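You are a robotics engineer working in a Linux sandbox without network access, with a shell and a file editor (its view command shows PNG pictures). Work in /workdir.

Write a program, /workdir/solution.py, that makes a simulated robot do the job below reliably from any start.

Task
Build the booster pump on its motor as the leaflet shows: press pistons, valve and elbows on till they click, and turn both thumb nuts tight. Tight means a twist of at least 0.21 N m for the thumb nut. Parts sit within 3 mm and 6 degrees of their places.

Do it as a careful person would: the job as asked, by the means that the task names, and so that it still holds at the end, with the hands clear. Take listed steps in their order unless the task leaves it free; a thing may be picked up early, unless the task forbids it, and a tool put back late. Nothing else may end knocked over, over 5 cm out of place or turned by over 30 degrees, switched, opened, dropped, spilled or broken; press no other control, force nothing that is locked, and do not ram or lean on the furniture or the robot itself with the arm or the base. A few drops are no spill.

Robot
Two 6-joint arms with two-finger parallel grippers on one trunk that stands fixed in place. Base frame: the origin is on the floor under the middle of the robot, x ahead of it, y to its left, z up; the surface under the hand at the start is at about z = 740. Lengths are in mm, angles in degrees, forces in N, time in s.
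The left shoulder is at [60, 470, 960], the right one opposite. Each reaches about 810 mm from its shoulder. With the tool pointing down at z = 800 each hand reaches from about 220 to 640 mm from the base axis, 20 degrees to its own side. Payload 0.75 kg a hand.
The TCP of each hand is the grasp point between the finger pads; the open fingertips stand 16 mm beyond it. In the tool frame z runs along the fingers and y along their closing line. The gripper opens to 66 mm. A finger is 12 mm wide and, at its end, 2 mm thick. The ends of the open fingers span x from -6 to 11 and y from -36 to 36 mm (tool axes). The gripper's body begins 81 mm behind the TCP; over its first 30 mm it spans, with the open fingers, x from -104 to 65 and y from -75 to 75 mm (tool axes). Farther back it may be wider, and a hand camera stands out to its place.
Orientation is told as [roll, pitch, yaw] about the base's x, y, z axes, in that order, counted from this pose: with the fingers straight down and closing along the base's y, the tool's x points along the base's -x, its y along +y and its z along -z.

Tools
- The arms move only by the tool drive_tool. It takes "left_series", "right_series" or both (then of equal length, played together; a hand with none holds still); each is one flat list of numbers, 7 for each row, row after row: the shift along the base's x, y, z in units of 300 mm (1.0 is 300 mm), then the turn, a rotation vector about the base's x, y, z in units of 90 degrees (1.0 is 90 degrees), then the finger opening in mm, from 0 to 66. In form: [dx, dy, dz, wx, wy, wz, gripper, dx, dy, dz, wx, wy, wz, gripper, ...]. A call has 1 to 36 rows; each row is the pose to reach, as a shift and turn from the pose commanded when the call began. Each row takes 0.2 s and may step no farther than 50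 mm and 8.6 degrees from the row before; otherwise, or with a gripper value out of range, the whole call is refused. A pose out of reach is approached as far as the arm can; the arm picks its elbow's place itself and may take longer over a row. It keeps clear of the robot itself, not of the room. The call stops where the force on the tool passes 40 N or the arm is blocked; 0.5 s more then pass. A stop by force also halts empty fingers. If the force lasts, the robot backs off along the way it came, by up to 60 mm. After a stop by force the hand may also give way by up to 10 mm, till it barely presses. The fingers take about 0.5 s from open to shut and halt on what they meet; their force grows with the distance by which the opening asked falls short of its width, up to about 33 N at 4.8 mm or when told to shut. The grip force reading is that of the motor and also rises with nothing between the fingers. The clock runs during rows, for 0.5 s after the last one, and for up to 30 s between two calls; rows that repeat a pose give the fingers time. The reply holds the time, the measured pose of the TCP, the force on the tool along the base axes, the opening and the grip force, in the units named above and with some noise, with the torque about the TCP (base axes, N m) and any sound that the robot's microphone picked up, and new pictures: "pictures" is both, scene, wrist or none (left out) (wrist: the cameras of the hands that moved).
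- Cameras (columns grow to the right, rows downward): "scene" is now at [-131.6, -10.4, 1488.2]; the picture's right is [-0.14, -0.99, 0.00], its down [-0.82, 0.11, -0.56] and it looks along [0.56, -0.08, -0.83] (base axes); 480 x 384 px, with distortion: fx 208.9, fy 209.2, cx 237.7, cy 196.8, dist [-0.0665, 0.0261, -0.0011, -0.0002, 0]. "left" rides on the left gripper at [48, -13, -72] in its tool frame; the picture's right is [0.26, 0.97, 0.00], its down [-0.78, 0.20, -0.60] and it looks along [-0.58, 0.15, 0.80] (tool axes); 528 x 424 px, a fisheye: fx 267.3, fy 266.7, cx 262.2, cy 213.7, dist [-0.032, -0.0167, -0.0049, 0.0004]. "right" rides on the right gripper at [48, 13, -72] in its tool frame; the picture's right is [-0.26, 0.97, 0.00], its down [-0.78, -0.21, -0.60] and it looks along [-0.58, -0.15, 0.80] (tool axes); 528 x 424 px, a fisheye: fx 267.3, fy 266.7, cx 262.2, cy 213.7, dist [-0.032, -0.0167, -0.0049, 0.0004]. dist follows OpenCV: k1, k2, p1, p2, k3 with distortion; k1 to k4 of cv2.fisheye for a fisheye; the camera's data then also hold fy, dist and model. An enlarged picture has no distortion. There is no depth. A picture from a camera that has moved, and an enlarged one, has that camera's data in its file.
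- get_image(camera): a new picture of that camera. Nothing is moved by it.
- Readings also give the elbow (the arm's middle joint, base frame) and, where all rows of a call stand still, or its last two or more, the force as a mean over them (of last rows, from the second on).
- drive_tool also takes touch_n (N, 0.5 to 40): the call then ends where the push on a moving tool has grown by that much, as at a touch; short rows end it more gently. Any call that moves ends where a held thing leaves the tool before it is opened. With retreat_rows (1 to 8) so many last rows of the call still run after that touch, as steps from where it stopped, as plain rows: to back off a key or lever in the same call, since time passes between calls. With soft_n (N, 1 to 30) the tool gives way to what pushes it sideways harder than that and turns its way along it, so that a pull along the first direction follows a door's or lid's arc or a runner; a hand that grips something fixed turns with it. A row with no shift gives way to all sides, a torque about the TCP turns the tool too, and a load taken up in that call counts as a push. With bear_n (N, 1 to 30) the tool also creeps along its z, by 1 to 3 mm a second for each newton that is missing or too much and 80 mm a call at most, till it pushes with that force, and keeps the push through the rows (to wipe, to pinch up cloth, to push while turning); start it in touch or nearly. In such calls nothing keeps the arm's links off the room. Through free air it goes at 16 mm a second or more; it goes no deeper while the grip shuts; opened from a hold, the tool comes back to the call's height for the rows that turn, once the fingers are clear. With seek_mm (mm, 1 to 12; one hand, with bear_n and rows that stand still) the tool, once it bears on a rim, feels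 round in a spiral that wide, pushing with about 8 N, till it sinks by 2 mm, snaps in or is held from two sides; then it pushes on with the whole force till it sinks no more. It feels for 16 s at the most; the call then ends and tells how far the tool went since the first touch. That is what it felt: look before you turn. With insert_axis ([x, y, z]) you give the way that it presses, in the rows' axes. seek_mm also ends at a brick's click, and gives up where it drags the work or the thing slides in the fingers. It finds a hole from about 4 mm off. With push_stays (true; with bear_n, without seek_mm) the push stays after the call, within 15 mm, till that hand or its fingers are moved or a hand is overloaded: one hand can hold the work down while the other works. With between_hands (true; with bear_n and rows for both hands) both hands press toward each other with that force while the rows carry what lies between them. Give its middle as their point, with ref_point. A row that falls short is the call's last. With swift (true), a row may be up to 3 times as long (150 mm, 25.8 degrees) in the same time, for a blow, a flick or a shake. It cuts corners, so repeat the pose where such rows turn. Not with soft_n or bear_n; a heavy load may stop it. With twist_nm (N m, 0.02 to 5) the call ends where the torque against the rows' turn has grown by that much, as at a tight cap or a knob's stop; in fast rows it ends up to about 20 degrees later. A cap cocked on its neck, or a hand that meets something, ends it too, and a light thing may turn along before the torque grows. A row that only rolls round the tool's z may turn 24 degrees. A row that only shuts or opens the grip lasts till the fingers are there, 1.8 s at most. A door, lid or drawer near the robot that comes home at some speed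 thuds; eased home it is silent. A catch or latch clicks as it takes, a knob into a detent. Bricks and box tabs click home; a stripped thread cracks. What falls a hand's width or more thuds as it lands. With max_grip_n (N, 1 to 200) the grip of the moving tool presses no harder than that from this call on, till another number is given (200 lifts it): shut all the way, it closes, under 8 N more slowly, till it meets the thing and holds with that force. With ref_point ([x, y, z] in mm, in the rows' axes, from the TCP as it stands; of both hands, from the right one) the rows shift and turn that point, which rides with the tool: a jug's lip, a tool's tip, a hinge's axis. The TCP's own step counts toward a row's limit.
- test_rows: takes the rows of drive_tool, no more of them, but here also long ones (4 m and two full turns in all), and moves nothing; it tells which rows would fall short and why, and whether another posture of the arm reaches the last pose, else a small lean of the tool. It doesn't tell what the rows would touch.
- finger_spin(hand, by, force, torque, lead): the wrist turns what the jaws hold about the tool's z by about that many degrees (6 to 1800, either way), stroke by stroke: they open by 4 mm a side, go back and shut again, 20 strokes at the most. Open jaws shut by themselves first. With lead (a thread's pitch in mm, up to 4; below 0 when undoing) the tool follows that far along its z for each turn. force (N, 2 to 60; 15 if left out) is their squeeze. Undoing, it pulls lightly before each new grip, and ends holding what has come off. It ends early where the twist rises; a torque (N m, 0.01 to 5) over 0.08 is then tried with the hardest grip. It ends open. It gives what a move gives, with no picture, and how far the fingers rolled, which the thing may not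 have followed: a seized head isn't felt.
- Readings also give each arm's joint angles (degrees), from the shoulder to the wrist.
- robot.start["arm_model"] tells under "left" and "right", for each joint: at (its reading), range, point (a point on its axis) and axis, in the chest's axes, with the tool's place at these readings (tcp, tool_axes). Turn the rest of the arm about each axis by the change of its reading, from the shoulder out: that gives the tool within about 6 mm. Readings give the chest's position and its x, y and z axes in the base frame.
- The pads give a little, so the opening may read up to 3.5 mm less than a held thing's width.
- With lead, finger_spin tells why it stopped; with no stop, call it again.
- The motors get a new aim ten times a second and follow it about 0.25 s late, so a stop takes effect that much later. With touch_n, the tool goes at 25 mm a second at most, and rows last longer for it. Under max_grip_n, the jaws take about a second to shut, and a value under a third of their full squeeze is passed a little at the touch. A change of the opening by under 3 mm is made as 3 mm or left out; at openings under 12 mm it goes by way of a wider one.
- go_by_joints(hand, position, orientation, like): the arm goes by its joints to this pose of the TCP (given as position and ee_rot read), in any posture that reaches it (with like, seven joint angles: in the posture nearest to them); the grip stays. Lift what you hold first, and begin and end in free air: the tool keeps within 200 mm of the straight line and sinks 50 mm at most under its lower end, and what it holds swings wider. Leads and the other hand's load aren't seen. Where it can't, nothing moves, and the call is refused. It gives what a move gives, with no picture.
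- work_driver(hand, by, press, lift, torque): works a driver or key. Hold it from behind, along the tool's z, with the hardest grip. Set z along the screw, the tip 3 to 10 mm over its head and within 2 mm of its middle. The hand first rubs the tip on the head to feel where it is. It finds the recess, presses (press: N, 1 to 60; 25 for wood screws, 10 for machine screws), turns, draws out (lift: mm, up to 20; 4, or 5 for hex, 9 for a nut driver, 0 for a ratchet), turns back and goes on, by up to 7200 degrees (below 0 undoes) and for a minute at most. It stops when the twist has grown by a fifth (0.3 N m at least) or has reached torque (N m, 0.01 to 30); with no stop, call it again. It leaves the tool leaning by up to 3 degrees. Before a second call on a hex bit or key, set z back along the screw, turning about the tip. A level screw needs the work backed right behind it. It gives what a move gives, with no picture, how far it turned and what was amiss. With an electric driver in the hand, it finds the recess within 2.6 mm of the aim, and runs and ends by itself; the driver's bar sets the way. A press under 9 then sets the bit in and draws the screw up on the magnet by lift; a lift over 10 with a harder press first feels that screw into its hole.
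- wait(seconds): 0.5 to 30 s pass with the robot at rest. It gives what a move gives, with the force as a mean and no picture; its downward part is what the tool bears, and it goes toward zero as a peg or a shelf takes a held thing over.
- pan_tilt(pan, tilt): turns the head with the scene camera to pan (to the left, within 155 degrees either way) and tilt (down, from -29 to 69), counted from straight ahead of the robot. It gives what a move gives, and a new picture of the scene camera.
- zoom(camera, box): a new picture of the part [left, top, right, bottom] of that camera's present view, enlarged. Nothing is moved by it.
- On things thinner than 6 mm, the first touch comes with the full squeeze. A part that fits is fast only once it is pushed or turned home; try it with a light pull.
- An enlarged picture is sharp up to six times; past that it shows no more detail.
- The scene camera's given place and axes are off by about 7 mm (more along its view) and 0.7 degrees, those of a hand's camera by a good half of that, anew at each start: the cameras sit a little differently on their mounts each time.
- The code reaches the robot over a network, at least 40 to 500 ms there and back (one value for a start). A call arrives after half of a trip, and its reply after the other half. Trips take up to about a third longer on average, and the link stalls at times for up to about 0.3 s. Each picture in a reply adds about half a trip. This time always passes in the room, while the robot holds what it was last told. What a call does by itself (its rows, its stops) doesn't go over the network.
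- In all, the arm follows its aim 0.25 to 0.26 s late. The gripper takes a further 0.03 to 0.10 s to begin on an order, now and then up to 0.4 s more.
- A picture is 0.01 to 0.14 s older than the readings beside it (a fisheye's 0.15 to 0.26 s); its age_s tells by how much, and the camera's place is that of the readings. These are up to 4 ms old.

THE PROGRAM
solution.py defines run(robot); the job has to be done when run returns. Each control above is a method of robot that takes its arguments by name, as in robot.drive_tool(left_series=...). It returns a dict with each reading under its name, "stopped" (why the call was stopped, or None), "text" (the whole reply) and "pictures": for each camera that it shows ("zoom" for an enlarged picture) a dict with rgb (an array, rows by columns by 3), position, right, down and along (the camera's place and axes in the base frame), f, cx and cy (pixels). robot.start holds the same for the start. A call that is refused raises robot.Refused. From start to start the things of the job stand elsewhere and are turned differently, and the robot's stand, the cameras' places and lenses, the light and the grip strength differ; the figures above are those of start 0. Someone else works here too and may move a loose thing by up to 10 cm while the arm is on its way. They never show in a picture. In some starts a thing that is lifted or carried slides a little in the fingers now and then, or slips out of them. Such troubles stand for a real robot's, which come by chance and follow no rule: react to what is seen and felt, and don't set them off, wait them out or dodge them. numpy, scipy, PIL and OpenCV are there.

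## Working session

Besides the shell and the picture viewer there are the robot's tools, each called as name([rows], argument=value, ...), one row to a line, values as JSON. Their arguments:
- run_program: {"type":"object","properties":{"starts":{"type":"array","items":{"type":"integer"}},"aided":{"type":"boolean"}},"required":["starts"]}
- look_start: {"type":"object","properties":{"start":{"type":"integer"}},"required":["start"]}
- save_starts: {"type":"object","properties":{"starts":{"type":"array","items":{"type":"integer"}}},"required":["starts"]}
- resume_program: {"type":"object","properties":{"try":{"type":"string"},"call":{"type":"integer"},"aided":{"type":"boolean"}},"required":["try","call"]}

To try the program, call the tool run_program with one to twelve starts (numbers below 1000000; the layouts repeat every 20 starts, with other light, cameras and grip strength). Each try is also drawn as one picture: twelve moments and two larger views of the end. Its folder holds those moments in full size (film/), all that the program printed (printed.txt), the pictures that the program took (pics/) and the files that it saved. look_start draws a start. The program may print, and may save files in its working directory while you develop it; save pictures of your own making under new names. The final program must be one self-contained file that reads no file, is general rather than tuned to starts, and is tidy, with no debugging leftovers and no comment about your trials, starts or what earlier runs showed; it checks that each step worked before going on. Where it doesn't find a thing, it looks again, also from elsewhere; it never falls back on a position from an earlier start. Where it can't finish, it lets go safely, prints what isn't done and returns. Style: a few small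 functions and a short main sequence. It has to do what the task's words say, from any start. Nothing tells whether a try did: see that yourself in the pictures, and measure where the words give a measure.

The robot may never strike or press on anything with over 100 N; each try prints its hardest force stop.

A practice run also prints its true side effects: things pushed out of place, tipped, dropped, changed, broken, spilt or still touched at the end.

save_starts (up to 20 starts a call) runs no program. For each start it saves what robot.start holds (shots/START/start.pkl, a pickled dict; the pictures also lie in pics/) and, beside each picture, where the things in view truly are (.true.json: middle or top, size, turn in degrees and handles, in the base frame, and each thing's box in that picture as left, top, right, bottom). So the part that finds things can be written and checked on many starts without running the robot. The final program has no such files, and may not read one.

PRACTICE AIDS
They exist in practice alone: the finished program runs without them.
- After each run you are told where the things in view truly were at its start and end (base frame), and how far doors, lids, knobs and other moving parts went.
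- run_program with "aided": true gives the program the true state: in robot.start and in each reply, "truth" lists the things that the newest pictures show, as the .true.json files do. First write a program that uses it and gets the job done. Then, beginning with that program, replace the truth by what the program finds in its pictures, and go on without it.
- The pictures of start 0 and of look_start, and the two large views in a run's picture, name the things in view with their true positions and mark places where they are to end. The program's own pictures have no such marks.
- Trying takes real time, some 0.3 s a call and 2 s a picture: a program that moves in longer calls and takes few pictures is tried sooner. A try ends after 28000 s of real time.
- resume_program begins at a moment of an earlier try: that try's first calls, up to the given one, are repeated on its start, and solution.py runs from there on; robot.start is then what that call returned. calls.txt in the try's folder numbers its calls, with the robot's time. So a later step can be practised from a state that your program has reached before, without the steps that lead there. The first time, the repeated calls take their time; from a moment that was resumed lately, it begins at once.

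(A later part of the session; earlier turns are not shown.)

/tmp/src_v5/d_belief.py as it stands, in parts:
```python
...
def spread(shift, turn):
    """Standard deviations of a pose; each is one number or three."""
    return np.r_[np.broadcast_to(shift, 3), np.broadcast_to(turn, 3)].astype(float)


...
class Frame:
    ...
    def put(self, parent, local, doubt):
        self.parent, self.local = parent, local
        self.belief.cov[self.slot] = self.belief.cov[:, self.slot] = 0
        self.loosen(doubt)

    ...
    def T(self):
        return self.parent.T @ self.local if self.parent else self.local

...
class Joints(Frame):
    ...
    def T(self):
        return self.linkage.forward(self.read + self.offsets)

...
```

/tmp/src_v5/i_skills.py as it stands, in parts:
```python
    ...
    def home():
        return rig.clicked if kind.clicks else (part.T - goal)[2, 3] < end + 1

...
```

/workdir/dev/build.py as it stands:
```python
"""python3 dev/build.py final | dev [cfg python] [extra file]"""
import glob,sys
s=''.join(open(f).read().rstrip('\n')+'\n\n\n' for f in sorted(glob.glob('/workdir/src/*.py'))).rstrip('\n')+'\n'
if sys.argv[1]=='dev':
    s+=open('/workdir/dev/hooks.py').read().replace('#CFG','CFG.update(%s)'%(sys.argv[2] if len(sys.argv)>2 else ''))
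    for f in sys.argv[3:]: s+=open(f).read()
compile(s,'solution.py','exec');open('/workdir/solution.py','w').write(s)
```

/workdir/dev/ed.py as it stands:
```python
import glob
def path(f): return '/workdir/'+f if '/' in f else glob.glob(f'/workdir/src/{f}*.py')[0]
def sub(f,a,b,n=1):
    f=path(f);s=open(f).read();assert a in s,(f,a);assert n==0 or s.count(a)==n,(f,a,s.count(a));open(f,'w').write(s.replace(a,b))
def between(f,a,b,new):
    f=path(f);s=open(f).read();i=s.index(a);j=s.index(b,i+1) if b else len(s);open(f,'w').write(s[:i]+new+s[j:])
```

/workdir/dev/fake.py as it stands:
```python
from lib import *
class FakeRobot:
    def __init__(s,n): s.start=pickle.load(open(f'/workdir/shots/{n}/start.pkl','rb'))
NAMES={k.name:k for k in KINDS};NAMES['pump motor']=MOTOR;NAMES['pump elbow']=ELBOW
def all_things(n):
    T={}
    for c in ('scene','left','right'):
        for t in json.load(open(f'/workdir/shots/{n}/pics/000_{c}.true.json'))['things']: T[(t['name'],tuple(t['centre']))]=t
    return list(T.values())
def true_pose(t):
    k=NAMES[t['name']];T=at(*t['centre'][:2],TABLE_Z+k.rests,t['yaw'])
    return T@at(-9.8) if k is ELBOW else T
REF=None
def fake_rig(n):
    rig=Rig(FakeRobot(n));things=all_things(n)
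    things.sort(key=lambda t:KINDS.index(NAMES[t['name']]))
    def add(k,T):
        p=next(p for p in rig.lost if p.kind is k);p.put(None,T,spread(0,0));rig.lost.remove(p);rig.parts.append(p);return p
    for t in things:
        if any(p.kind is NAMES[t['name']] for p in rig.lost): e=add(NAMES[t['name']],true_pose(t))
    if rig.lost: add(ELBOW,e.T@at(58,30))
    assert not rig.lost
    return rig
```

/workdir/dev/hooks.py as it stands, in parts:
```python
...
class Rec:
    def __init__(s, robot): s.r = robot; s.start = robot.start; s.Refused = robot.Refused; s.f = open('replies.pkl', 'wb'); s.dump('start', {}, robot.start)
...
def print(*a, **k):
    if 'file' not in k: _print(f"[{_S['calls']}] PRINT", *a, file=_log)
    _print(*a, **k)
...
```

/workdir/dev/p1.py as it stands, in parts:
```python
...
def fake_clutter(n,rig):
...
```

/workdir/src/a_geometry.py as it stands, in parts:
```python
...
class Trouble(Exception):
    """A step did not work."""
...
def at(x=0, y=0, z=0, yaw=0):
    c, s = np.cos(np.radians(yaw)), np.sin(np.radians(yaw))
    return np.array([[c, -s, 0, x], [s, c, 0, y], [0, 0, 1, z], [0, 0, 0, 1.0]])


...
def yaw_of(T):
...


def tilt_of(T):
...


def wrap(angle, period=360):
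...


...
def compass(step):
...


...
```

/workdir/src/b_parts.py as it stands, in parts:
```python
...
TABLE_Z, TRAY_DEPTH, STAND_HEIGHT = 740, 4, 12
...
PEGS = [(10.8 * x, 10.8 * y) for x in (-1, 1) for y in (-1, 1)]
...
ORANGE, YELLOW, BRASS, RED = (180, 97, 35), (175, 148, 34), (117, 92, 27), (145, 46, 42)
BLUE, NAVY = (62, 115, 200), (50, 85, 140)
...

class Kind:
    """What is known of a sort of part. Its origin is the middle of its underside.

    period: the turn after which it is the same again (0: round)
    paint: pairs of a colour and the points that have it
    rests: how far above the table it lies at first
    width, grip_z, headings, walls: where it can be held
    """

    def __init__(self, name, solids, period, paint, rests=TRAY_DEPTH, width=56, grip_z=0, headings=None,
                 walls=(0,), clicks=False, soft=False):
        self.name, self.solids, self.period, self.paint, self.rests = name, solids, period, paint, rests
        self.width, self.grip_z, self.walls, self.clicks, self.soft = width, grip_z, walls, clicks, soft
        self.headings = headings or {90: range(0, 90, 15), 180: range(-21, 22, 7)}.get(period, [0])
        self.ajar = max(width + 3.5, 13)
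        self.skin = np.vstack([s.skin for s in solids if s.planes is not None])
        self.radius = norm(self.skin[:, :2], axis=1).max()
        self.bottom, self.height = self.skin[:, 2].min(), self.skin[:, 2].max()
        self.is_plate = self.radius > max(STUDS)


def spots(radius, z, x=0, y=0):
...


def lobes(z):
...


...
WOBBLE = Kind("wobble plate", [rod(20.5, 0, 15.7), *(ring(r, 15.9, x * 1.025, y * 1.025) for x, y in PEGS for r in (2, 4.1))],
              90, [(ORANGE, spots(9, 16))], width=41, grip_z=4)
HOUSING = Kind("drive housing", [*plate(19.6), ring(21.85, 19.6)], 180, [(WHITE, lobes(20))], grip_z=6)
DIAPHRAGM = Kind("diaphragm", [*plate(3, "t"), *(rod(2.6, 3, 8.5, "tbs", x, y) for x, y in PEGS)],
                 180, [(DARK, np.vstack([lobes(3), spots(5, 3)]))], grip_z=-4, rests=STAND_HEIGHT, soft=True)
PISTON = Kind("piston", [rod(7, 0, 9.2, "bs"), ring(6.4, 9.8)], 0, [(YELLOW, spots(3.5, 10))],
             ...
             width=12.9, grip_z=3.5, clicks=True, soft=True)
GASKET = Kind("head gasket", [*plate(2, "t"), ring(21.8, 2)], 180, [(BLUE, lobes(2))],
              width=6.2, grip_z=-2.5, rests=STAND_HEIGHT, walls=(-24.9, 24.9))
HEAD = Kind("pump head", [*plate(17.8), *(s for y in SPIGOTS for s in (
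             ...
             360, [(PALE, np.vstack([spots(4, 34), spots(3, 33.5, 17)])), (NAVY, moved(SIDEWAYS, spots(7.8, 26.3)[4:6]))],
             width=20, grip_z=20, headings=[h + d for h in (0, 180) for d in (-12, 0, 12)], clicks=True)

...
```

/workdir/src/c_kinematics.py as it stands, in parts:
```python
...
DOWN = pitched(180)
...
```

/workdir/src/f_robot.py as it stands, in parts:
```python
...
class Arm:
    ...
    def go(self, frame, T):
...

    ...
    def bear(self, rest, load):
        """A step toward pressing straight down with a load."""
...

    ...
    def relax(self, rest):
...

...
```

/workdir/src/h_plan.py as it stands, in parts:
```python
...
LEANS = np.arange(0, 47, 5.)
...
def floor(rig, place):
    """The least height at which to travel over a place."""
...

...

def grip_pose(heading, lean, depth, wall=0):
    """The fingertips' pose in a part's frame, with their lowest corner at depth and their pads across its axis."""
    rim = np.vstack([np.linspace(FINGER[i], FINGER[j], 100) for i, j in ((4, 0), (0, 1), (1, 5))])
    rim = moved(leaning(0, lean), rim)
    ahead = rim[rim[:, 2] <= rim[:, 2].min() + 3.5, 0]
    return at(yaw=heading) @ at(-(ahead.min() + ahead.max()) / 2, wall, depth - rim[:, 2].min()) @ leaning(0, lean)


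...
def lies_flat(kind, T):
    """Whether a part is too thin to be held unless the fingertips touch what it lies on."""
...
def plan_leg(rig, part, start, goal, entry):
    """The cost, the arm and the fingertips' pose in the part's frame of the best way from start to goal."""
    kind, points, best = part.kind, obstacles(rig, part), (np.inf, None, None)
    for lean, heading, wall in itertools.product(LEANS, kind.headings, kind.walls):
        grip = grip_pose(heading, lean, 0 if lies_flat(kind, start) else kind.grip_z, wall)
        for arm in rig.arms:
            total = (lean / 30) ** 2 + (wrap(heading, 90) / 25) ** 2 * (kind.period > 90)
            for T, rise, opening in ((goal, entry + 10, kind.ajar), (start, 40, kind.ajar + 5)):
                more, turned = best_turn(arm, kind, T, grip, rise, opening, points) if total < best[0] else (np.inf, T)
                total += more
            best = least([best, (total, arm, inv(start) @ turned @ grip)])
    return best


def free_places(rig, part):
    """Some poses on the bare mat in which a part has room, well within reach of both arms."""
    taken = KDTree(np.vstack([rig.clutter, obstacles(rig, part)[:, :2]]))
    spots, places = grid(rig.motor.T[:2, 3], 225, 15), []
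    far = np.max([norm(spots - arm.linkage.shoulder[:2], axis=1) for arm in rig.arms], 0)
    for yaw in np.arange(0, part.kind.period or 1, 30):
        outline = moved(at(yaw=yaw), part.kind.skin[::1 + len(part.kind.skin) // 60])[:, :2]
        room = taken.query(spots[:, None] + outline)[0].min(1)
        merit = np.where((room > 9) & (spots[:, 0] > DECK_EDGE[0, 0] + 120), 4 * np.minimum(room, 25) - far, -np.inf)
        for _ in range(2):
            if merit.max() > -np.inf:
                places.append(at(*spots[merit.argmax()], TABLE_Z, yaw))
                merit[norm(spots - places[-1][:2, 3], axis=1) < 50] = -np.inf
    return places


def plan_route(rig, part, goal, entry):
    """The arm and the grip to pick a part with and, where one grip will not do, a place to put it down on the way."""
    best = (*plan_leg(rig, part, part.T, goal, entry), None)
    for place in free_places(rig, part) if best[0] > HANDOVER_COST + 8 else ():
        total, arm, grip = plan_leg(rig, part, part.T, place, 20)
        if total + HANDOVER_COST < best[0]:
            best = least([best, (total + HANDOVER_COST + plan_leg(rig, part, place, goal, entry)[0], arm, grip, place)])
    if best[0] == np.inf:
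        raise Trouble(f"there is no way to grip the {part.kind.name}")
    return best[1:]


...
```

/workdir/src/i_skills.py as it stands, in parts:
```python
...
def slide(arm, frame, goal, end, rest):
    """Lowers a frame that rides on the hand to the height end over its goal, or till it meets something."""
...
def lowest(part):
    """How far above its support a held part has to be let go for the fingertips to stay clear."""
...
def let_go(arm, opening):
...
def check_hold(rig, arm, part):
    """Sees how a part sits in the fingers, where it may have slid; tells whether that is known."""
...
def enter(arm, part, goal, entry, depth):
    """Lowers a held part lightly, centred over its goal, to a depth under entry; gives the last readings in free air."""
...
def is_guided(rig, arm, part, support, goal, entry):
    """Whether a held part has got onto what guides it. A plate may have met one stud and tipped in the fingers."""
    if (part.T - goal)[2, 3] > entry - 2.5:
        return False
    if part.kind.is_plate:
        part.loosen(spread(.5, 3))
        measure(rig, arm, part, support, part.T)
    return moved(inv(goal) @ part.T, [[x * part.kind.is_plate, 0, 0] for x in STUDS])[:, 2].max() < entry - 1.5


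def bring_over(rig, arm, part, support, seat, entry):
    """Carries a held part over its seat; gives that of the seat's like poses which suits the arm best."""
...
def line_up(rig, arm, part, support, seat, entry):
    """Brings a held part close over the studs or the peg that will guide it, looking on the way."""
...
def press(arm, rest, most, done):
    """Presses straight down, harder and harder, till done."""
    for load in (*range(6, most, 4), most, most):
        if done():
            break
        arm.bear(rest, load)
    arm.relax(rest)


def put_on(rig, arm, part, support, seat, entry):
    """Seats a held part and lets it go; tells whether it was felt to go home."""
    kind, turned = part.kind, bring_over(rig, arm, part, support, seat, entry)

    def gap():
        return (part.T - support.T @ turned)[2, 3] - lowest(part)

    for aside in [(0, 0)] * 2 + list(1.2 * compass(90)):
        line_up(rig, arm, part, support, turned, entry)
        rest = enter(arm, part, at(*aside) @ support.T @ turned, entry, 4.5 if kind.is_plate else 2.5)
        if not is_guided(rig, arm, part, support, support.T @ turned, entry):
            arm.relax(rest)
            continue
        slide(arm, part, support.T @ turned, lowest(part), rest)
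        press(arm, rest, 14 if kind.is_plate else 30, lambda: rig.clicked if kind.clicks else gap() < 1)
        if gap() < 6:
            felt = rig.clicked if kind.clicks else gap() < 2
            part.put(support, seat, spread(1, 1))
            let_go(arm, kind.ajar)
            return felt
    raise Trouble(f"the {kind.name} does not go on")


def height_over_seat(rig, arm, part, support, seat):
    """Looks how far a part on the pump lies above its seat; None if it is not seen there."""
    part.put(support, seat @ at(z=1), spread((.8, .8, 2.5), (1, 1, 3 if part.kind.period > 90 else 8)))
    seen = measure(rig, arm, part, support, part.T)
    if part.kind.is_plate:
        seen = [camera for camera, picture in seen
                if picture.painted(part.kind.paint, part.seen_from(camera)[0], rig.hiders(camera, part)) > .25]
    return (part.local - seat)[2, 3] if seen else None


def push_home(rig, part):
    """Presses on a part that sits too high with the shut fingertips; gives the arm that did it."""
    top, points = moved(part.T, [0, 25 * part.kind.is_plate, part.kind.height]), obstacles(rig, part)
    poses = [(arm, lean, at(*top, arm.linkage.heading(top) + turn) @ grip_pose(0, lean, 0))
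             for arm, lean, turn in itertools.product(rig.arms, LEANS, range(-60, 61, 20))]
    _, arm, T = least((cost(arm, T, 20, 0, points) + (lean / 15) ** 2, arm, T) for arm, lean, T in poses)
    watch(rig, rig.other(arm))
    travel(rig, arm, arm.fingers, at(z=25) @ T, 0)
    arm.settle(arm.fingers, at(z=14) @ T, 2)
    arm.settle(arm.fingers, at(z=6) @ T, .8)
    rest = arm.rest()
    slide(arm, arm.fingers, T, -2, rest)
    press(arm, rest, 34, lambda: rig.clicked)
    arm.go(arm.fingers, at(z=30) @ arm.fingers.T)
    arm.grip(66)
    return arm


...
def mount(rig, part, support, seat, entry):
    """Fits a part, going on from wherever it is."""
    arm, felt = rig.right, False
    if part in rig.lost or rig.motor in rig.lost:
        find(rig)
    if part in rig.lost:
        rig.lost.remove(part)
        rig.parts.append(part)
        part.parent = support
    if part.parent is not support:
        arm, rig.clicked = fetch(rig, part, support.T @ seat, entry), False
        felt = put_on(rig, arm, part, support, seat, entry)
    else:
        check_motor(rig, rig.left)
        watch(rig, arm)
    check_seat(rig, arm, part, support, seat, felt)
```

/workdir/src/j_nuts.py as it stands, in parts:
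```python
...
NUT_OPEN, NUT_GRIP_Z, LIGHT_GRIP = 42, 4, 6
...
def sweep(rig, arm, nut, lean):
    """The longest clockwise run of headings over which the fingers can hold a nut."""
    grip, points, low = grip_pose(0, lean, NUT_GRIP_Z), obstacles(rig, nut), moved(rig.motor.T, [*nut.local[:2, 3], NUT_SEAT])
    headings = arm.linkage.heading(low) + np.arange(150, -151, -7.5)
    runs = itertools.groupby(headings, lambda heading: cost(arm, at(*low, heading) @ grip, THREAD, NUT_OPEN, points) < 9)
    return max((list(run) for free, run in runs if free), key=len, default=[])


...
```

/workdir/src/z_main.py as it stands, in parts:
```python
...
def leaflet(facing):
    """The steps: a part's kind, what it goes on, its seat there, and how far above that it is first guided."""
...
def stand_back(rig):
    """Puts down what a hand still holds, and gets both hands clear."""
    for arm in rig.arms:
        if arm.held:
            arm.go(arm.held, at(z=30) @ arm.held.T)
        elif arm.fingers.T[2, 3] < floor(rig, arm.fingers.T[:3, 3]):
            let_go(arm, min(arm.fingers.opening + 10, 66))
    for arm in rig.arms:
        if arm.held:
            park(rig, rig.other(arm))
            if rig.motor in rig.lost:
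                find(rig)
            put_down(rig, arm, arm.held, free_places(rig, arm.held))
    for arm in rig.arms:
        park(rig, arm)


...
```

```bash
cd /workdir; cp -r src /tmp/src_v6; cat > /tmp/e1.py <<'EOF'
from ed import *
sub('b','''class Kind:
    """What''','''def across(headings, walls=(0,)):
    """Holds across a part's middle or its walls. Each is a cost and a frame whose y is the fingers' closing line."""
    return [((wrap(heading, 90) / 25) ** 2, at(yaw=heading) @ at(0, wall)) for heading in headings for wall in walls]


class Kind:
    """What''')
sub('b','''    width, grip_z, headings, walls: where it can be held
''','''    width, grip_z, holds: where it can be held
    clicks, soft: whether it snaps on, and whether it is of rubber
''')
between('b','    def __init__(self, name, solids, period','        self.ajar','''    def __init__(self, name, solids, period, paint, rests=TRAY_DEPTH, width=56, grip_z=0, holds=None, clicks=False, soft=False):
        self.name, self.solids, self.period, self.paint, self.rests = name, solids, period, paint, rests
        self.width, self.grip_z, self.clicks, self.soft = width, grip_z, clicks, soft
        self.holds = holds or across(range(-21, 22, 7) if period == 180 else [0])
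''')
sub('b','''90, [(ORANGE, spots(9, 16))], width=41, grip_z=4)''','''90, [(ORANGE, spots(9, 16))], width=41, grip_z=4, holds=[(0, at(yaw=yaw)) for yaw in range(0, 90, 15)])''')
sub('b','''spots(5, 3)]))], grip_z=-4, rests=STAND_HEIGHT, soft=True)''','''spots(5, 3)]))], rests=STAND_HEIGHT, soft=True,
                 width=5.6, grip_z=3.3, holds=[(0, at(*PEGS[0], 0, yaw)) for yaw in range(0, 360, 15)])''')
sub('b','''180, [(BLUE, lobes(2))],
              width=6.2, grip_z=-2.5, rests=STAND_HEIGHT, walls=(-24.9, 24.9))''','''180, [(BLUE, lobes(2))], rests=STAND_HEIGHT, soft=True,
              width=6.2, grip_z=-2.5, holds=across(range(-21, 22, 7), (-24.9, 24.9)))''')
sub('b','''headings=[h + d for h in (0, 180) for d in (-12, 0, 12)]''','''holds=across((-12, 0, 12, 168, 180, 192))''')
sub('h','''def grip_pose(heading, lean, depth, wall=0):
    """The fingertips' pose in a part's frame, with''','''def grip_pose(lean, depth):
    """The fingertips' pose in a hold's frame, with''')
sub('h','''at(yaw=heading) @ at(-(ahead.min() + ahead.max()) / 2, wall, depth''','''at(-(ahead.min() + ahead.max()) / 2, 0, depth''')
sub('h','''    for lean, heading, wall in itertools.product(LEANS, kind.headings, kind.walls):
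        grip = grip_pose(heading, lean, 0 if lies_flat(kind, start) else kind.grip_z, wall)
''','''    for lean, (askew, hold) in itertools.product(LEANS, kind.holds):
        grip = hold @ grip_pose(lean, 0 if lies_flat(kind, start) else kind.grip_z)
''')
sub('h','''total = (lean / 30) ** 2 + (wrap(heading, 90) / 25) ** 2 * (kind.period > 90)''','''total = askew + (lean / 30) ** 2''')
sub('h','def free_places(rig, part):','def free_places(rig, part, count):')
sub('h','''        for _ in range(2):
            if merit.max()''','''        for _ in range(count):
            if merit.max()''')
sub('h','for place in free_places(rig, part) if','for place in free_places(rig, part, 2) if')
sub('i','grip_pose(0, lean, 0)','grip_pose(lean, 0)')
sub('j','grip_pose(0, lean, NUT_GRIP_Z)','grip_pose(lean, NUT_GRIP_Z)',2)
sub('i','[:, 2].max() < entry - 1.5','[:, 2].max() < entry - 2')
between('i','def put_on(','def height_over_seat','''def put_on(rig, arm, part, support, seat, entry):
    """Seats a held part and lets it go; tells whether it was felt to go home.

    A rubber plate catches on the studs where a hand holds it against them, so it is left to slide down by itself.
    """
    kind, turned = part.kind, bring_over(rig, arm, part, support, seat, entry)

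    def gap():
        return (part.T - support.T @ turned)[2, 3] - lowest(part)

    for aside in [(0, 0)] * 2 + list(1.2 * compass(90)):
        line_up(rig, arm, part, support, turned, entry)
        rest = enter(arm, part, at(*aside) @ support.T @ turned, entry, 5.5 if kind.is_plate else 2.5)
        guided = is_guided(rig, arm, part, support, support.T @ turned, entry)
        if guided and not (kind.is_plate and kind.soft):
            slide(arm, part, support.T @ turned, lowest(part), rest)
            press(arm, rest, 14 if kind.is_plate else 30, lambda: rig.clicked if kind.clicks else gap() < 1)
        arm.relax(rest)
        if guided and (kind.is_plate or gap() < 6):
            felt = rig.clicked if kind.clicks else gap() < 2
            part.put(support, seat, spread(1, 1))
            let_go(arm, kind.ajar)
            return felt
    raise Trouble(f"the {kind.name} does not go on")


''')
sub('i','''        arm.bear(rest, load)
    arm.relax(rest)
''','''        arm.bear(rest, load)
''')
sub('i','''    press(arm, rest, 34, lambda: rig.clicked)
''','''    press(arm, rest, 34, lambda: rig.clicked)
    arm.relax(rest)
''')
sub('i','''        part.parent = support
''','''        part.put(support, seat, spread(1, 1))
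''')
sub('z','''            arm.go(arm.held, at(z=30) @ arm.held.T)
''','''            check_hold(rig, arm, arm.held)
            x, y, z = place = arm.held.T[:3, 3]
            arm.go(arm.held, at(x, y, max(z, floor(rig, place)), yaw_of(arm.held.T)))
''')
sub('z','free_places(rig, arm.held))','free_places(rig, arm.held, 8))')
EOF
dev/py /tmp/e1.py; grep -n "headings\|walls" src/*.py dev/hooks.py dev/p1.py dev/fake.py | grep -v "^src/j"; cat dev/p1.py; cat src/d_belief.py | sed -n 1,129p
```

```text
src/a_geometry.py:152:            walls = np.c_[sides, np.zeros(len(sides)), -(self.outline @ sides.T).max(0)]
src/a_geometry.py:153:            self.planes = np.vstack([walls, [0, 0, 1, -high], [0, 0, -1, low]]) @ inv(place)
src/b_parts.py:20:def across(headings, walls=(0,)):
src/b_parts.py:21:    """Holds across a part's middle or its walls. Each is a cost and a frame whose y is the fingers' closing line."""
src/b_parts.py:22:    return [((wrap(heading, 90) / 25) ** 2, at(yaw=heading) @ at(0, wall)) for heading in headings for wall in walls]
dev/hooks.py:74:wrap_(G, 'turn_firmly', after=lambda r, b, arm, nut, grip, headings, idle: LOG('FIRM', r, arm.twist, 'idle', idle))
from fake import *
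def fake_clutter(n,rig):
    # mat between the trays, from the low-res start picture with the arms ignored
    pts=grid(rig.motor.T[:2,3],280,5);bad=np.zeros(len(pts),bool)
    h=next(p for p in rig.parts if p.kind is HOUSING);w=next(p for p in rig.parts if p.kind is BEARING)
    for T,c,half in ((h.T,(61,-50),(128,112)),(w.T,(48,-27),(135,118))):
        q=moved(inv(T),np.c_[pts,np.zeros(len(pts))])[:,:2]-c
        bad|=(abs(q)<half).all(1)
    bad|=pts[:,0]<(h.T[0,3]+w.T[0,3])/2-85
    bad|=pts[:,0]>rig.motor.T[0,3]+20
    q=moved(inv(rig.motor.T),np.c_[pts,np.zeros(len(pts))])[:,:2];bad|=(abs(q)<(80,60)).all(1)
    return pts[bad]
if __name__=='__main__':
  for n in map(int,sys.argv[1:] or range(20)):
    rig=fake_rig(n);s=f'{n:2}';rig.clutter=fake_clutter(n,rig);t0=time.time()
    for kind,on,seat,entry in leaflet(0):
        part=next(p for p in rig.parts if p.kind is kind and p.parent is None);sup=next(p for p in rig.parts if p.kind is on)
        s+=f' {kind.name[:2]}:'
        try:
            for _ in range(3):
                a,g,pl=plan_route(rig,part,sup.T@seat,entry)
                c=plan_leg(rig,part,part.T,sup.T@seat if pl is None else pl,entry if pl is None else 20)[0]
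                s+=f'{a.side[0]}{c:.0f}/{180-tilt_of(g):.0f}'
                if pl is None: break
                part.put(None,pl,spread(0,0));s+='>'
        except Trouble: s+='NONE'
        part.put(sup,seat,spread(0,0))
        if kind is NUT:
            sw=[(arm,lean,sweep(rig,arm,part,lean)) for arm,lean in itertools.product(rig.arms,np.arange(0,56,5))]
            _,arm,lean,h=least((lean/3.5-min(len(run),28)-99*(len(run)>8),arm,lean,run) for arm,lean,run in sw);s+=f'[{arm.side[0]}{(len(h)-1)*7.5:.0f}/{lean}]'
    print(s,f'{time.time()-t0:.0f}s',flush=True)
# ---------------------------------------------------------------- where things are

def spread(shift, turn):
    """Standard deviations of a pose; each is one number or three."""
    return np.r_[np.broadcast_to(shift, 3), np.broadcast_to(turn, 3)].astype(float)


class Belief:
    """A Kalman filter of the errors of all frames, six numbers for each."""

    def __init__(self):
        self.frames, self.cov = [], np.zeros((0, 0))

    def add(self, frame):
        self.frames.append(frame)
        self.cov = np.pad(self.cov, (0, 6))
        return slice(len(self.cov) - 6, len(self.cov))

    def learn(self, H, information, pull):
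        """Takes in a measurement of H times the errors; pull is its information times its value."""
        cross = self.cov @ H.T
        gain = cross @ inv(np.eye(6) + information @ H @ cross)
        step = gain @ pull
        self.cov -= gain @ information @ cross.T
        self.cov = (self.cov + self.cov.T) / 2 + np.diag((.04 * step) ** 2)
        for frame in self.frames:
            frame.correct(step[frame.slot])


class Frame:
    """A pose in a parent frame, or in the room."""

    def __init__(self, belief, parent, local, doubt):
        self.belief, self.slot = belief, belief.add(self)
        self.put(parent, local, doubt)

    def put(self, parent, local, doubt):
        self.parent, self.local = parent, local
        self.belief.cov[self.slot] = self.belief.cov[:, self.slot] = 0
        self.loosen(doubt)

    @property
    def T(self):
        return self.parent.T @ self.local if self.parent else self.local

    def jacobian(self):
        J = carried(self.local) @ self.parent.jacobian() if self.parent else np.zeros((6, len(self.belief.cov)))
        J[:, self.slot] += np.eye(6)
        return J

    def correct(self, step):
        self.local = self.local @ twist(step)

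    def seen_from(self, other):
        """This frame's pose in another one, and how that depends on the errors."""
        if other is None:
            return self.T, self.jacobian()
        T = inv(other.T) @ self.T
        return T, self.jacobian() - carried(T) @ other.jacobian()

    def loosen(self, doubt, along=(0, 0, 0)):
        """Adds doubt along this frame's axes, and along a vector in the room."""
        vector = np.r_[np.dot(along, self.T[:3, :3]), 0, 0, 0] if any(along) else np.zeros(6)
        self.belief.cov[self.slot, self.slot] += np.diag(doubt ** 2) + np.outer(vector, vector)

    def ride_on(self, parent):
        self.local, H = self.seen_from(parent)
        self.parent, cov = parent, self.belief.cov
        cov[self.slot] = H @ cov
        cov[:, self.slot] = cov @ H.T

    def expect(self, other, T, doubt):
        """Takes in that this frame lies at about T in another one."""
        present, H = self.seen_from(other)
        information = np.diag(doubt ** -2)
        self.belief.learn(H, information, information @ untwist(inv(present) @ T))


class Joints(Frame):
    """The true pose of a tool. Its errors are the offsets of the joints' readings."""

    def __init__(self, belief, linkage):
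        super().__init__(belief, None, None, spread(1, (3, 2.5, 2.5)))
        self.linkage, self.read, self.offsets = linkage, np.zeros(6), np.zeros(6)

    @property
    def T(self):
        return self.linkage.forward(self.read + self.offsets)

    def jacobian(self):
        J = np.zeros((6, len(self.belief.cov)))
        J[:, self.slot] = self.linkage.jacobian(self.read + self.offsets)
        return J

    def correct(self, step):
        self.offsets = self.offsets + step


class Flex(Frame):
    """What the offsets do not explain. It changes as the arm moves."""
    DOUBT = spread(.6, .15)

    def __init__(self, belief, parent):
        super().__init__(belief, parent, np.eye(4), self.DOUBT)

    def fade(self, travel):
        kept = np.exp(-travel / 80)
        self.local = twist(kept * untwist(self.local))
        self.belief.cov[self.slot] *= kept
        self.belief.cov[:, self.slot] *= kept
        self.loosen(self.DOUBT * np.sqrt(1 - kept ** 2))


class Part(Frame):
    def __init__(self, belief, kind):
        super().__init__(belief, None, np.eye(4), spread(0, 0))
        self.kind, self.solids = kind, kind.solids


class Fingers(Frame):
    def __init__(self, belief, parent):
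        super().__init__(belief, parent, TIP, spread(.7, .2))
        self.opening = 66

    @property
    def solids(self):
        return gripper(round(self.opening, 1))
```

```bash
cd /workdir; python3 dev/build.py dev; cat > dev/p2.py <<'EOF'
from p1 import *
name=sys.argv[1]
for n in map(int,sys.argv[2:] or range(20)):
    rig=fake_rig(n);s=f'{n:2}';rig.clutter=fake_clutter(n,rig);t0=time.time()
    for kind,on,seat,entry in leaflet(0):
        part=next(p for p in rig.parts if p.kind is kind and p.parent is None);sup=next(p for p in rig.parts if p.kind is on)
        if kind.name.startswith(name):
          s+=f' {kind.name[:2]}:'
          try:
            for _ in range(3):
                a,g,pl=plan_route(rig,part,sup.T@seat,entry)
                c=plan_leg(rig,part,part.T,sup.T@seat if pl is None else pl,entry if pl is None else 20)[0]
                s+=f'{a.side[0]}{c:.0f}/{180-tilt_of(g):.0f}/h{yaw_of(g@DOWN):.0f}'
                if pl is None: break
                part.put(None,pl,spread(0,0));s+='>'
          except Trouble: s+='NONE'
        part.put(sup,seat,spread(0,0))
    print(s,f'{time.time()-t0:.0f}s',flush=True)
EOF
dev/py dev/p2.py dia
```

```text
python3.13: can't open file '/workdir/dev/dev/p2.py': [Errno 2] No such file or directory
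```

```bash
cd /workdir; dev/py p2.py dia
```

```text
 0 di:l3/10/h-15 2s
 1 di:l3/10/h-15 2s
 2 di:r4/35/h75 2s
 3 di:l3/15/h-15 2s
 4 di:l5/35/h60 1s
 5 di:l5/30/h-105 1s
 6 di:l7/45/h15 1s
 7 di:l3/20/h-105 1s
 8 di:r4/30/h75 3s
 9 di:l4/20/h-105 2s
10 di:l4/20/h-75 2s
11 di:l3/10/h-60 3s
12 di:l6/45/h105 1s
13 di:r4/35/h60 2s
14 di:l3/15/h-15 2s
15 di:l6/40/h-75 1s
16 di:l5/35/h60 1s
17 di:r5/35/h75 1s
18 di:r4/35/h75 2s
19 di:r4/30/h75 1s
```

run_program(starts=[72,66,63,79])

```text
start 72: the program ran to its end; ended at 1879 s after 1183 calls; force stops 0; side effects: none; picture: runs/040_start72/film.png
truly, at the start (base frame, mm): pump motor middle [519.0, -68.0, 832.0], turned 20.0 degrees; cam bearing middle [467.0, -259.0, 750.0], turned -2.0 degrees; wobble plate middle [603.0, -303.0, 752.0], turned -2.0 degrees; drive housing middle [434.0, 341.0, 754.0], turned -2.0 degrees; diaphragm middle [430.0, 237.0, 756.0], turned -2.0 degrees; valve plate middle [560.0, 336.0, 754.0], turned -2.0 degrees; head gasket middle [556.0, 232.0, 753.0], turned -2.0 degrees; pump head middle [577.0, -228.0, 762.0], turned -2.0 degrees; piston middle [419.0, -205.0, 749.0], turned -92.0 degrees; piston middle [417.0, -257.0, 749.0], turned -92.0 degrees; piston middle [415.0, -309.0, 749.0], turned -92.0 degrees; piston middle [413.0, -361.0, 749.0], turned -92.0 degrees; outlet valve middle [469.0, -207.0, 750.0], turned -92.0 degrees; thumb nut middle [465.0, -311.0, 751.0], turned 88.0 degrees; pump elbow middle [528.0, -305.0, 761.0], turned -92.0 degrees; thumb nut middle [463.0, -363.0, 751.0], turned 88.0 degrees
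truly, at the end (base frame, mm): pump motor middle [519.0, -68.0, 832.0], turned 20.0 degrees; cam bearing middle [519.0, -68.0, 858.0], turned 30.0 degrees; drive housing middle [519.0, -68.0, 862.0], turned -160.0 degrees; diaphragm middle [519.0, -67.0, 876.0], turned -160.0 degrees; valve plate middle [519.0, -68.0, 885.0], turned -160.0 degrees; head gasket middle [518.0, -68.0, 892.0], turned -160.0 degrees; pump head middle [518.0, -68.0, 911.0], turned 20.0 degrees; piston middle [526.0, -53.0, 880.0], turned -58.0 degrees; piston middle [533.0, -74.0, 880.0], turned -150.0 degrees; piston middle [513.0, -82.0, 880.0], turned -55.0 degrees; piston middle [505.0, -61.0, 880.0], turned -148.0 degrees; outlet valve middle [519.0, -68.0, 896.0], turned -88.0 degrees; thumb nut middle [559.0, -54.0, 918.0], turned -168.0 degrees; pump elbow middle [531.0, -79.0, 934.0], turned 37.0 degrees; thumb nut middle [479.0, -82.0, 918.0], turned 74.0 degrees; pump elbow middle [521.0, -49.0, 934.0], turned 20.0 degrees

start 66: the program ran to its end; ended at 834 s after 628 calls; force stops 0; side effects: none; picture: runs/040_start66/film.png
truly, at the start (base frame, mm): pump motor middle [512.0, -40.0, 832.0], turned -44.0 degrees; cam bearing middle [494.0, -260.0, 750.0], turned 1.0 degrees; wobble plate middle [632.0, -296.0, 752.0], turned 1.0 degrees; drive housing middle [479.0, 332.0, 754.0], turned 2.0 degrees; diaphragm middle [483.0, 228.0, 756.0], turned 2.0 degrees; valve plate middle [604.0, 337.0, 754.0], turned 2.0 degrees; head gasket middle [608.0, 233.0, 753.0], turned 2.0 degrees; pump head middle [601.0, -223.0, 762.0], turned 1.0 degrees; piston middle [443.0, -209.0, 749.0], turned -89.0 degrees; piston middle [444.0, -261.0, 749.0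], turned -89.0 degrees; piston middle [444.0, -313.0, 749.0], turned -89.0 degrees; piston middle [445.0, -365.0, 749.0], turned -89.0 degrees; outlet valve middle [493.0, -208.0, 750.0], turned -89.0 degrees; thumb nut middle [494.0, -312.0, 751.0], turned 91.0 degrees; pump elbow middle [557.0, -302.0, 761.0], turned -89.0 degrees; thumb nut middle [495.0, -364.0, 751.0], turned 91.0 degrees
truly, at the end (base frame, mm): pump motor middle [512.0, -40.0, 832.0], turned -44.0 degrees; wobble plate middle [512.0, -40.0, 864.0], turned -45.0 degrees; drive housing middle [513.0, -40.0, 862.0], turned 136.0 degrees; diaphragm middle [512.0, -40.0, 876.0], turned -44.0 degrees; valve plate middle [512.0, -39.0, 885.0], turned -44.0 degrees; head gasket middle [602.0, 165.0, 750.0], turned -12.0 degrees; pump head middle [601.0, -223.0, 762.0], turned 1.0 degrees; outlet valve middle [512.0, -39.0, 896.0], turned -55.0 degrees; thumb nut middle [494.0, -312.0, 751.0], turned 91.0 degrees; pump elbow middle [557.0, -302.0, 761.0], turned -89.0 degrees; thumb nut middle [495.0, -364.0, 751.0], turned 91.0 degrees; pump elbow middle [588.0, -360.0, 761.0], turned -89.0 degrees; pump fittings tray middle [542.0, -286.0, 748.0], turned -89.0 degrees; pump plate tray middle [542.0, 284.0, 748.0], turned -88.0 degrees
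Trouble: the wobble plate is not where it was.
Trouble: the head gasket slipped out of the fingers.
Trouble: the head gasket is not where it was.
Trouble: the head gasket is not where it was.
Trouble: the head gasket is not where it was.
FAILED at step 10 head gasket

start 63: the program ran to its end; ended at 1076 s after 693 calls; force stops 0; side effects: none; picture: runs/040_start63/film.png
truly, at the start (base frame, mm): pump motor middle [452.0, 34.0, 832.0], turned -12.0 degrees; cam bearing middle [411.0, -268.0, 750.0], turned -4.0 degrees; wobble plate middle [546.0, -315.0, 752.0], turned -4.0 degrees; drive housing middle [371.0, 331.0, 754.0], turned 1.0 degrees; diaphragm middle [373.0, 227.0, 756.0], turned 1.0 degrees; valve plate middle [497.0, 334.0, 754.0], turned 1.0 degrees; head gasket middle [499.0, 230.0, 753.0], turned 1.0 degrees; pump head middle [521.0, -239.0, 762.0], turned -4.0 degrees; piston middle [364.0, -213.0, 749.0], turned -94.0 degrees; piston middle [361.0, -265.0, 749.0], turned -94.0 degrees; piston middle [358.0, -317.0, 749.0], turned -94.0 degrees; piston middle [354.0, -369.0, 749.0], turned -94.0 degrees; outlet valve middle [414.0, -216.0, 750.0], turned -94.0 degrees; thumb nut middle [407.0, -320.0, 751.0], turned 86.0 degrees; pump elbow middle [471.0, -315.0, 761.0], turned -94.0 degrees; thumb nut middle [404.0, -372.0, 751.0], turned 86.0 degrees
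truly, at the end (base frame, mm): pump motor middle [422.0, 10.0, 832.0], turned -17.0 degrees; cam bearing middle [422.0, 10.0, 858.0], turned 159.0 degrees; drive housing middle [423.0, 10.0, 862.0], turned 163.0 degrees; diaphragm middle [423.0, 10.0, 876.0], turned -17.0 degrees; valve plate middle [422.0, 10.0, 885.0], turned -17.0 degrees; head gasket middle [423.0, 10.0, 892.0], turned -17.0 degrees; pump head middle [423.0, 10.0, 911.0], turned -17.0 degrees; piston middle [430.0, -4.0, 880.0], turned -4.0 degrees; piston middle [415.0, 24.0, 880.0], turned 71.0 degrees; piston middle [436.0, 17.0, 880.0], turned 10.0 degrees; piston middle [409.0, 3.0, 880.0], turned 83.0 degrees; thumb nut middle [408.0, -320.0, 751.0], turned 86.0 degrees; pump elbow middle [471.0, -315.0, 761.0], turned -94.0 degrees; thumb nut middle [382.0, 22.0, 918.0], turned 39.0 degrees; pump elbow middle [497.0, -375.0, 761.0], turned -94.0 degrees; pump fittings tray middle [457.0, -297.0, 748.0], turned -94.0 degrees
Trouble: the piston is not where it was.
Trouble: the thumb nut is not where it was.
Trouble: the motor is not where it was.
Trouble: the motor is not where it was.
Trouble: the motor is not where it was.
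FAILED at step 12 thumb nut

start 79: the program ran to its end; ended at 1895 s after 1107 calls; force stops 0; side effects: none; picture: runs/040_start79/film.png
truly, at the start (base frame, mm): pump motor middle [526.0, -144.0, 832.0], turned -76.0 degrees; cam bearing middle [461.0, -352.0, 750.0], turned 3.0 degrees; wobble plate middle [601.0, -382.0, 752.0], turned 3.0 degrees; drive housing middle [403.0, 222.0, 754.0], turned 3.0 degrees; diaphragm middle [409.0, 119.0, 756.0], turned 3.0 degrees; valve plate middle [529.0, 229.0, 754.0], turned 3.0 degrees; head gasket middle [535.0, 125.0, 753.0], turned 3.0 degrees; pump head middle [567.0, -310.0, 762.0], turned 3.0 degrees; piston middle [408.0, -303.0, 749.0], turned -87.0 degrees; piston middle [411.0, -354.0, 749.0], turned -87.0 degrees; piston middle [414.0, -406.0, 749.0], turned -87.0 degrees; piston middle [417.0, -458.0, 749.0], turned -87.0 degrees; outlet valve middle [458.0, -300.0, 750.0], turned -87.0 degrees; thumb nut middle [464.0, -404.0, 751.0], turned 93.0 degrees; pump elbow middle [526.0, -391.0, 761.0], turned -87.0 degrees; thumb nut middle [467.0, -456.0, 751.0], turned 93.0 degrees
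truly, at the end (base frame, mm): pump motor middle [531.0, -146.0, 832.0], turned -72.0 degrees; cam bearing middle [531.0, -146.0, 858.0], turned 97.0 degrees; drive housing middle [532.0, -145.0, 862.0], turned -72.0 degrees; diaphragm middle [531.0, -145.0, 876.0], turned -72.0 degrees; valve plate middle [532.0, -145.0, 885.0], turned -72.0 degrees; head gasket middle [530.0, -146.0, 892.0], turned -72.0 degrees; pump head middle [530.0, -146.0, 911.0], turned 108.0 degrees; piston middle [538.0, -131.0, 880.0], turned 35.0 degrees; piston middle [545.0, -152.0, 880.0], turned 36.0 degrees; piston middle [524.0, -159.0, 880.0], turned 5.0 degrees; piston middle [517.0, -138.0, 880.0], turned -9.0 degrees; thumb nut middle [544.0, -185.0, 918.0], turned 39.0 degrees; pump elbow middle [549.0, -149.0, 934.0], turned -72.0 degrees; thumb nut middle [518.0, -106.0, 918.0], turned 161.0 degrees; pump elbow middle [517.0, -160.0, 934.0], turned -72.0 degrees; pump fittings tray middle [508.0, -376.0, 748.0], turned -87.0 degrees
Trouble: the drive housing is not where it was.
```

```bash
cd /workdir; for s in 72 79; do echo == $s; grep -E "==== step|PRINT|STOPPED|SEAT|felt|FIRM|GUIDED False|push_home" runs/040_start$s/log.txt | cut -c1-110 | sed -E 's/==== //' | awk '/step/{printf "\n"} {printf "%s; ", $0}'; echo; done
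```

```text
== 72

[31] step 0 cam bearing t85; [66] felt True; [68] SEAT cam bearing (0.5 0.0 0.7 -0.2 -0.4 0.3); 
[68] step 1 wobble plate t134; [97] GUIDED False wobble plate (-0.1 -0.5 -0.3 0.3 0.4 0.0); [115] GUIDED False wobble plate (-0.1 -0.5 -1.0 0.4 0.0 0.1); [142] felt True; [144] SEAT wobble plate (0.1 -0.5 0.2 0.0 0.2 0.1); 
[144] step 2 drive housing t212; [222] felt True; [224] SEAT drive housing (0.4 -0.3 0.7 0.3 0.2 0.0); 
[224] step 3 diaphragm t328; [263] felt False; [265] SEAT diaphragm (0.2 0.7 0.2 0.0 0.2 -0.1); 
[265] step 4 piston t384; [304] felt True; [306] SEAT piston (-0.1 -0.2 0.9 0.0 -0.2 1.1); 
[306] step 5 piston t433; [347] felt True; [349] SEAT piston (-0.0 0.1 0.9 -0.1 -0.2 1.4); 
[349] step 6 piston t485; [386] felt True; [388] SEAT piston (0.2 -0.1 0.9 -0.1 -0.3 -0.6); 
[388] step 7 piston t531; [432] felt True; [434] SEAT piston (0.1 0.2 1.0 -0.0 -0.2 -0.1); 
[434] step 8 valve plate t592; [507] felt True; [509] SEAT valve plate (0.9 0.2 0.9 0.2 0.4 -0.1); 
[509] step 9 outlet valve t706; [557] felt True; [559] SEAT outlet valve (-0.3 -0.1 0.4 -0.2 -0.2 1.1); 
[559] step 10 head gasket t772; [624] felt False; [626] SEAT head gasket (-0.6 -0.5 1.3 0.2 0.2 0.0); 
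[626] step 11 pump head t880; [670] felt True; [672] SEAT pump head (0.6 0.0 1.4 0.3 0.2 -0.2); 
[672] step 12 thumb nut t940; [711] felt True; [713] SEAT thumb nut (0.1 -0.1 0.9 0.1 0.1 5.4); [849] FIRM True 0.4 idle 0.06; 
[851] step 13 thumb nut t1271; [884] felt True; [886] SEAT thumb nut (0.1 -0.3 0.9 0.2 0.2 0.6); [985] STOPPED stopped in row 5 (right hand): the held thing left the tool; the commanded pose is now the measu; [1012] STOPPED stopped in row 4 (right hand): the held thing left the tool; the commanded pose is now the meas; [1088] FIRM True 0.39 idle 0.065; 
[1090] step 14 elbow t1753; [1134] felt True; [1136] SEAT elbow (-0.1 -0.1 -0.2 0.1 0.3 3.6); 
[1136] step 15 elbow t1812; [1177] felt True; [1179] SEAT elbow (-0.1 0.1 -0.0 0.3 0.2 -0.1); 
== 79

[36] step 0 cam bearing t96; [71] felt True; [73] SEAT cam bearing (-0.2 0.5 0.6 0.3 0.2 -0.7); 
[73] step 1 wobble plate t142; [117] felt True; [119] SEAT wobble plate (0.6 -1.1 0.2 -0.1 -0.2 0.2); 
[119] step 2 drive housing t204; [148] PRINT Trouble: the drive housing is not where it was.; [221] felt True; [223] SEAT drive housing (0.2 -0.5 0.4 -0.2 0.1 -0.0); 
[223] step 3 diaphragm t361; [260] felt False; [262] SEAT diaphragm (-0.5 -0.6 0.6 0.3 0.3 -0.6); 
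[262] step 4 piston t422; [301] felt True; [303] SEAT piston (-0.6 -0.1 1.2 0.1 0.1 -1.3); 
[303] step 5 piston t475; [343] felt True; [345] SEAT piston (-0.2 0.4 0.8 0.1 -0.1 -0.1); 
[345] step 6 piston t545; [382] felt True; [384] SEAT piston (-0.5 -0.2 1.3 0.2 0.2 -1.7); 
[384] step 7 piston t596; [423] felt True; [425] SEAT piston (-0.0 0.2 0.9 0.2 0.2 0.4); 
[425] step 8 valve plate t651; [504] felt True; [506] SEAT valve plate (0.3 -0.6 0.8 -0.2 -0.1 -0.1); 
[506] step 9 outlet valve t783; [545] felt True; [547] SEAT outlet valve (-0.0 -0.0 0.2 -0.0 -0.0 -2.1); 
[547] step 10 head gasket t848; [617] felt False; [619] SEAT head gasket (0.7 0.1 1.0 0.2 0.2 0.7); 
[619] step 11 pump head t974; [668] felt True; [670] SEAT pump head (0.3 0.8 1.4 -0.1 -0.1 0.0); 
[670] step 12 thumb nut t1050; [702] felt True; [704] SEAT thumb nut (0.0 0.0 0.9 -0.1 0.1 -0.5); [714] STOPPED stopped in row 7 (right hand): the held thing left the tool; the commanded pose is now the measu; [723] STOPPED stopped in row 7 (right hand): the held thing left the tool; the commanded pose is now the measu; [729] STOPPED stopped in row 4 (right hand): the held thing left the tool; the commanded pose is now the measu; [862] FIRM True 0.4 idle 0.06; 
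[864] step 13 thumb nut t1439; [896] felt True; [898] SEAT thumb nut (0.2 -0.1 0.6 -0.1 0.2 0.4); [992] STOPPED stopped in row 8 (right hand): the held thing left the tool; the commanded pose is now the measu; [1011] FIRM True 0.38 idle 0.03; 
[1013] step 14 elbow t1761; [1058] felt True; [1060] SEAT elbow (-0.1 -0.2 -0.0 -0.5 0.2 -0.5); 
[1060] step 15 elbow t1822; [1101] felt True; [1103] SEAT elbow (-0.1 0.0 -0.2 -0.1 0.2 0.1); 
```

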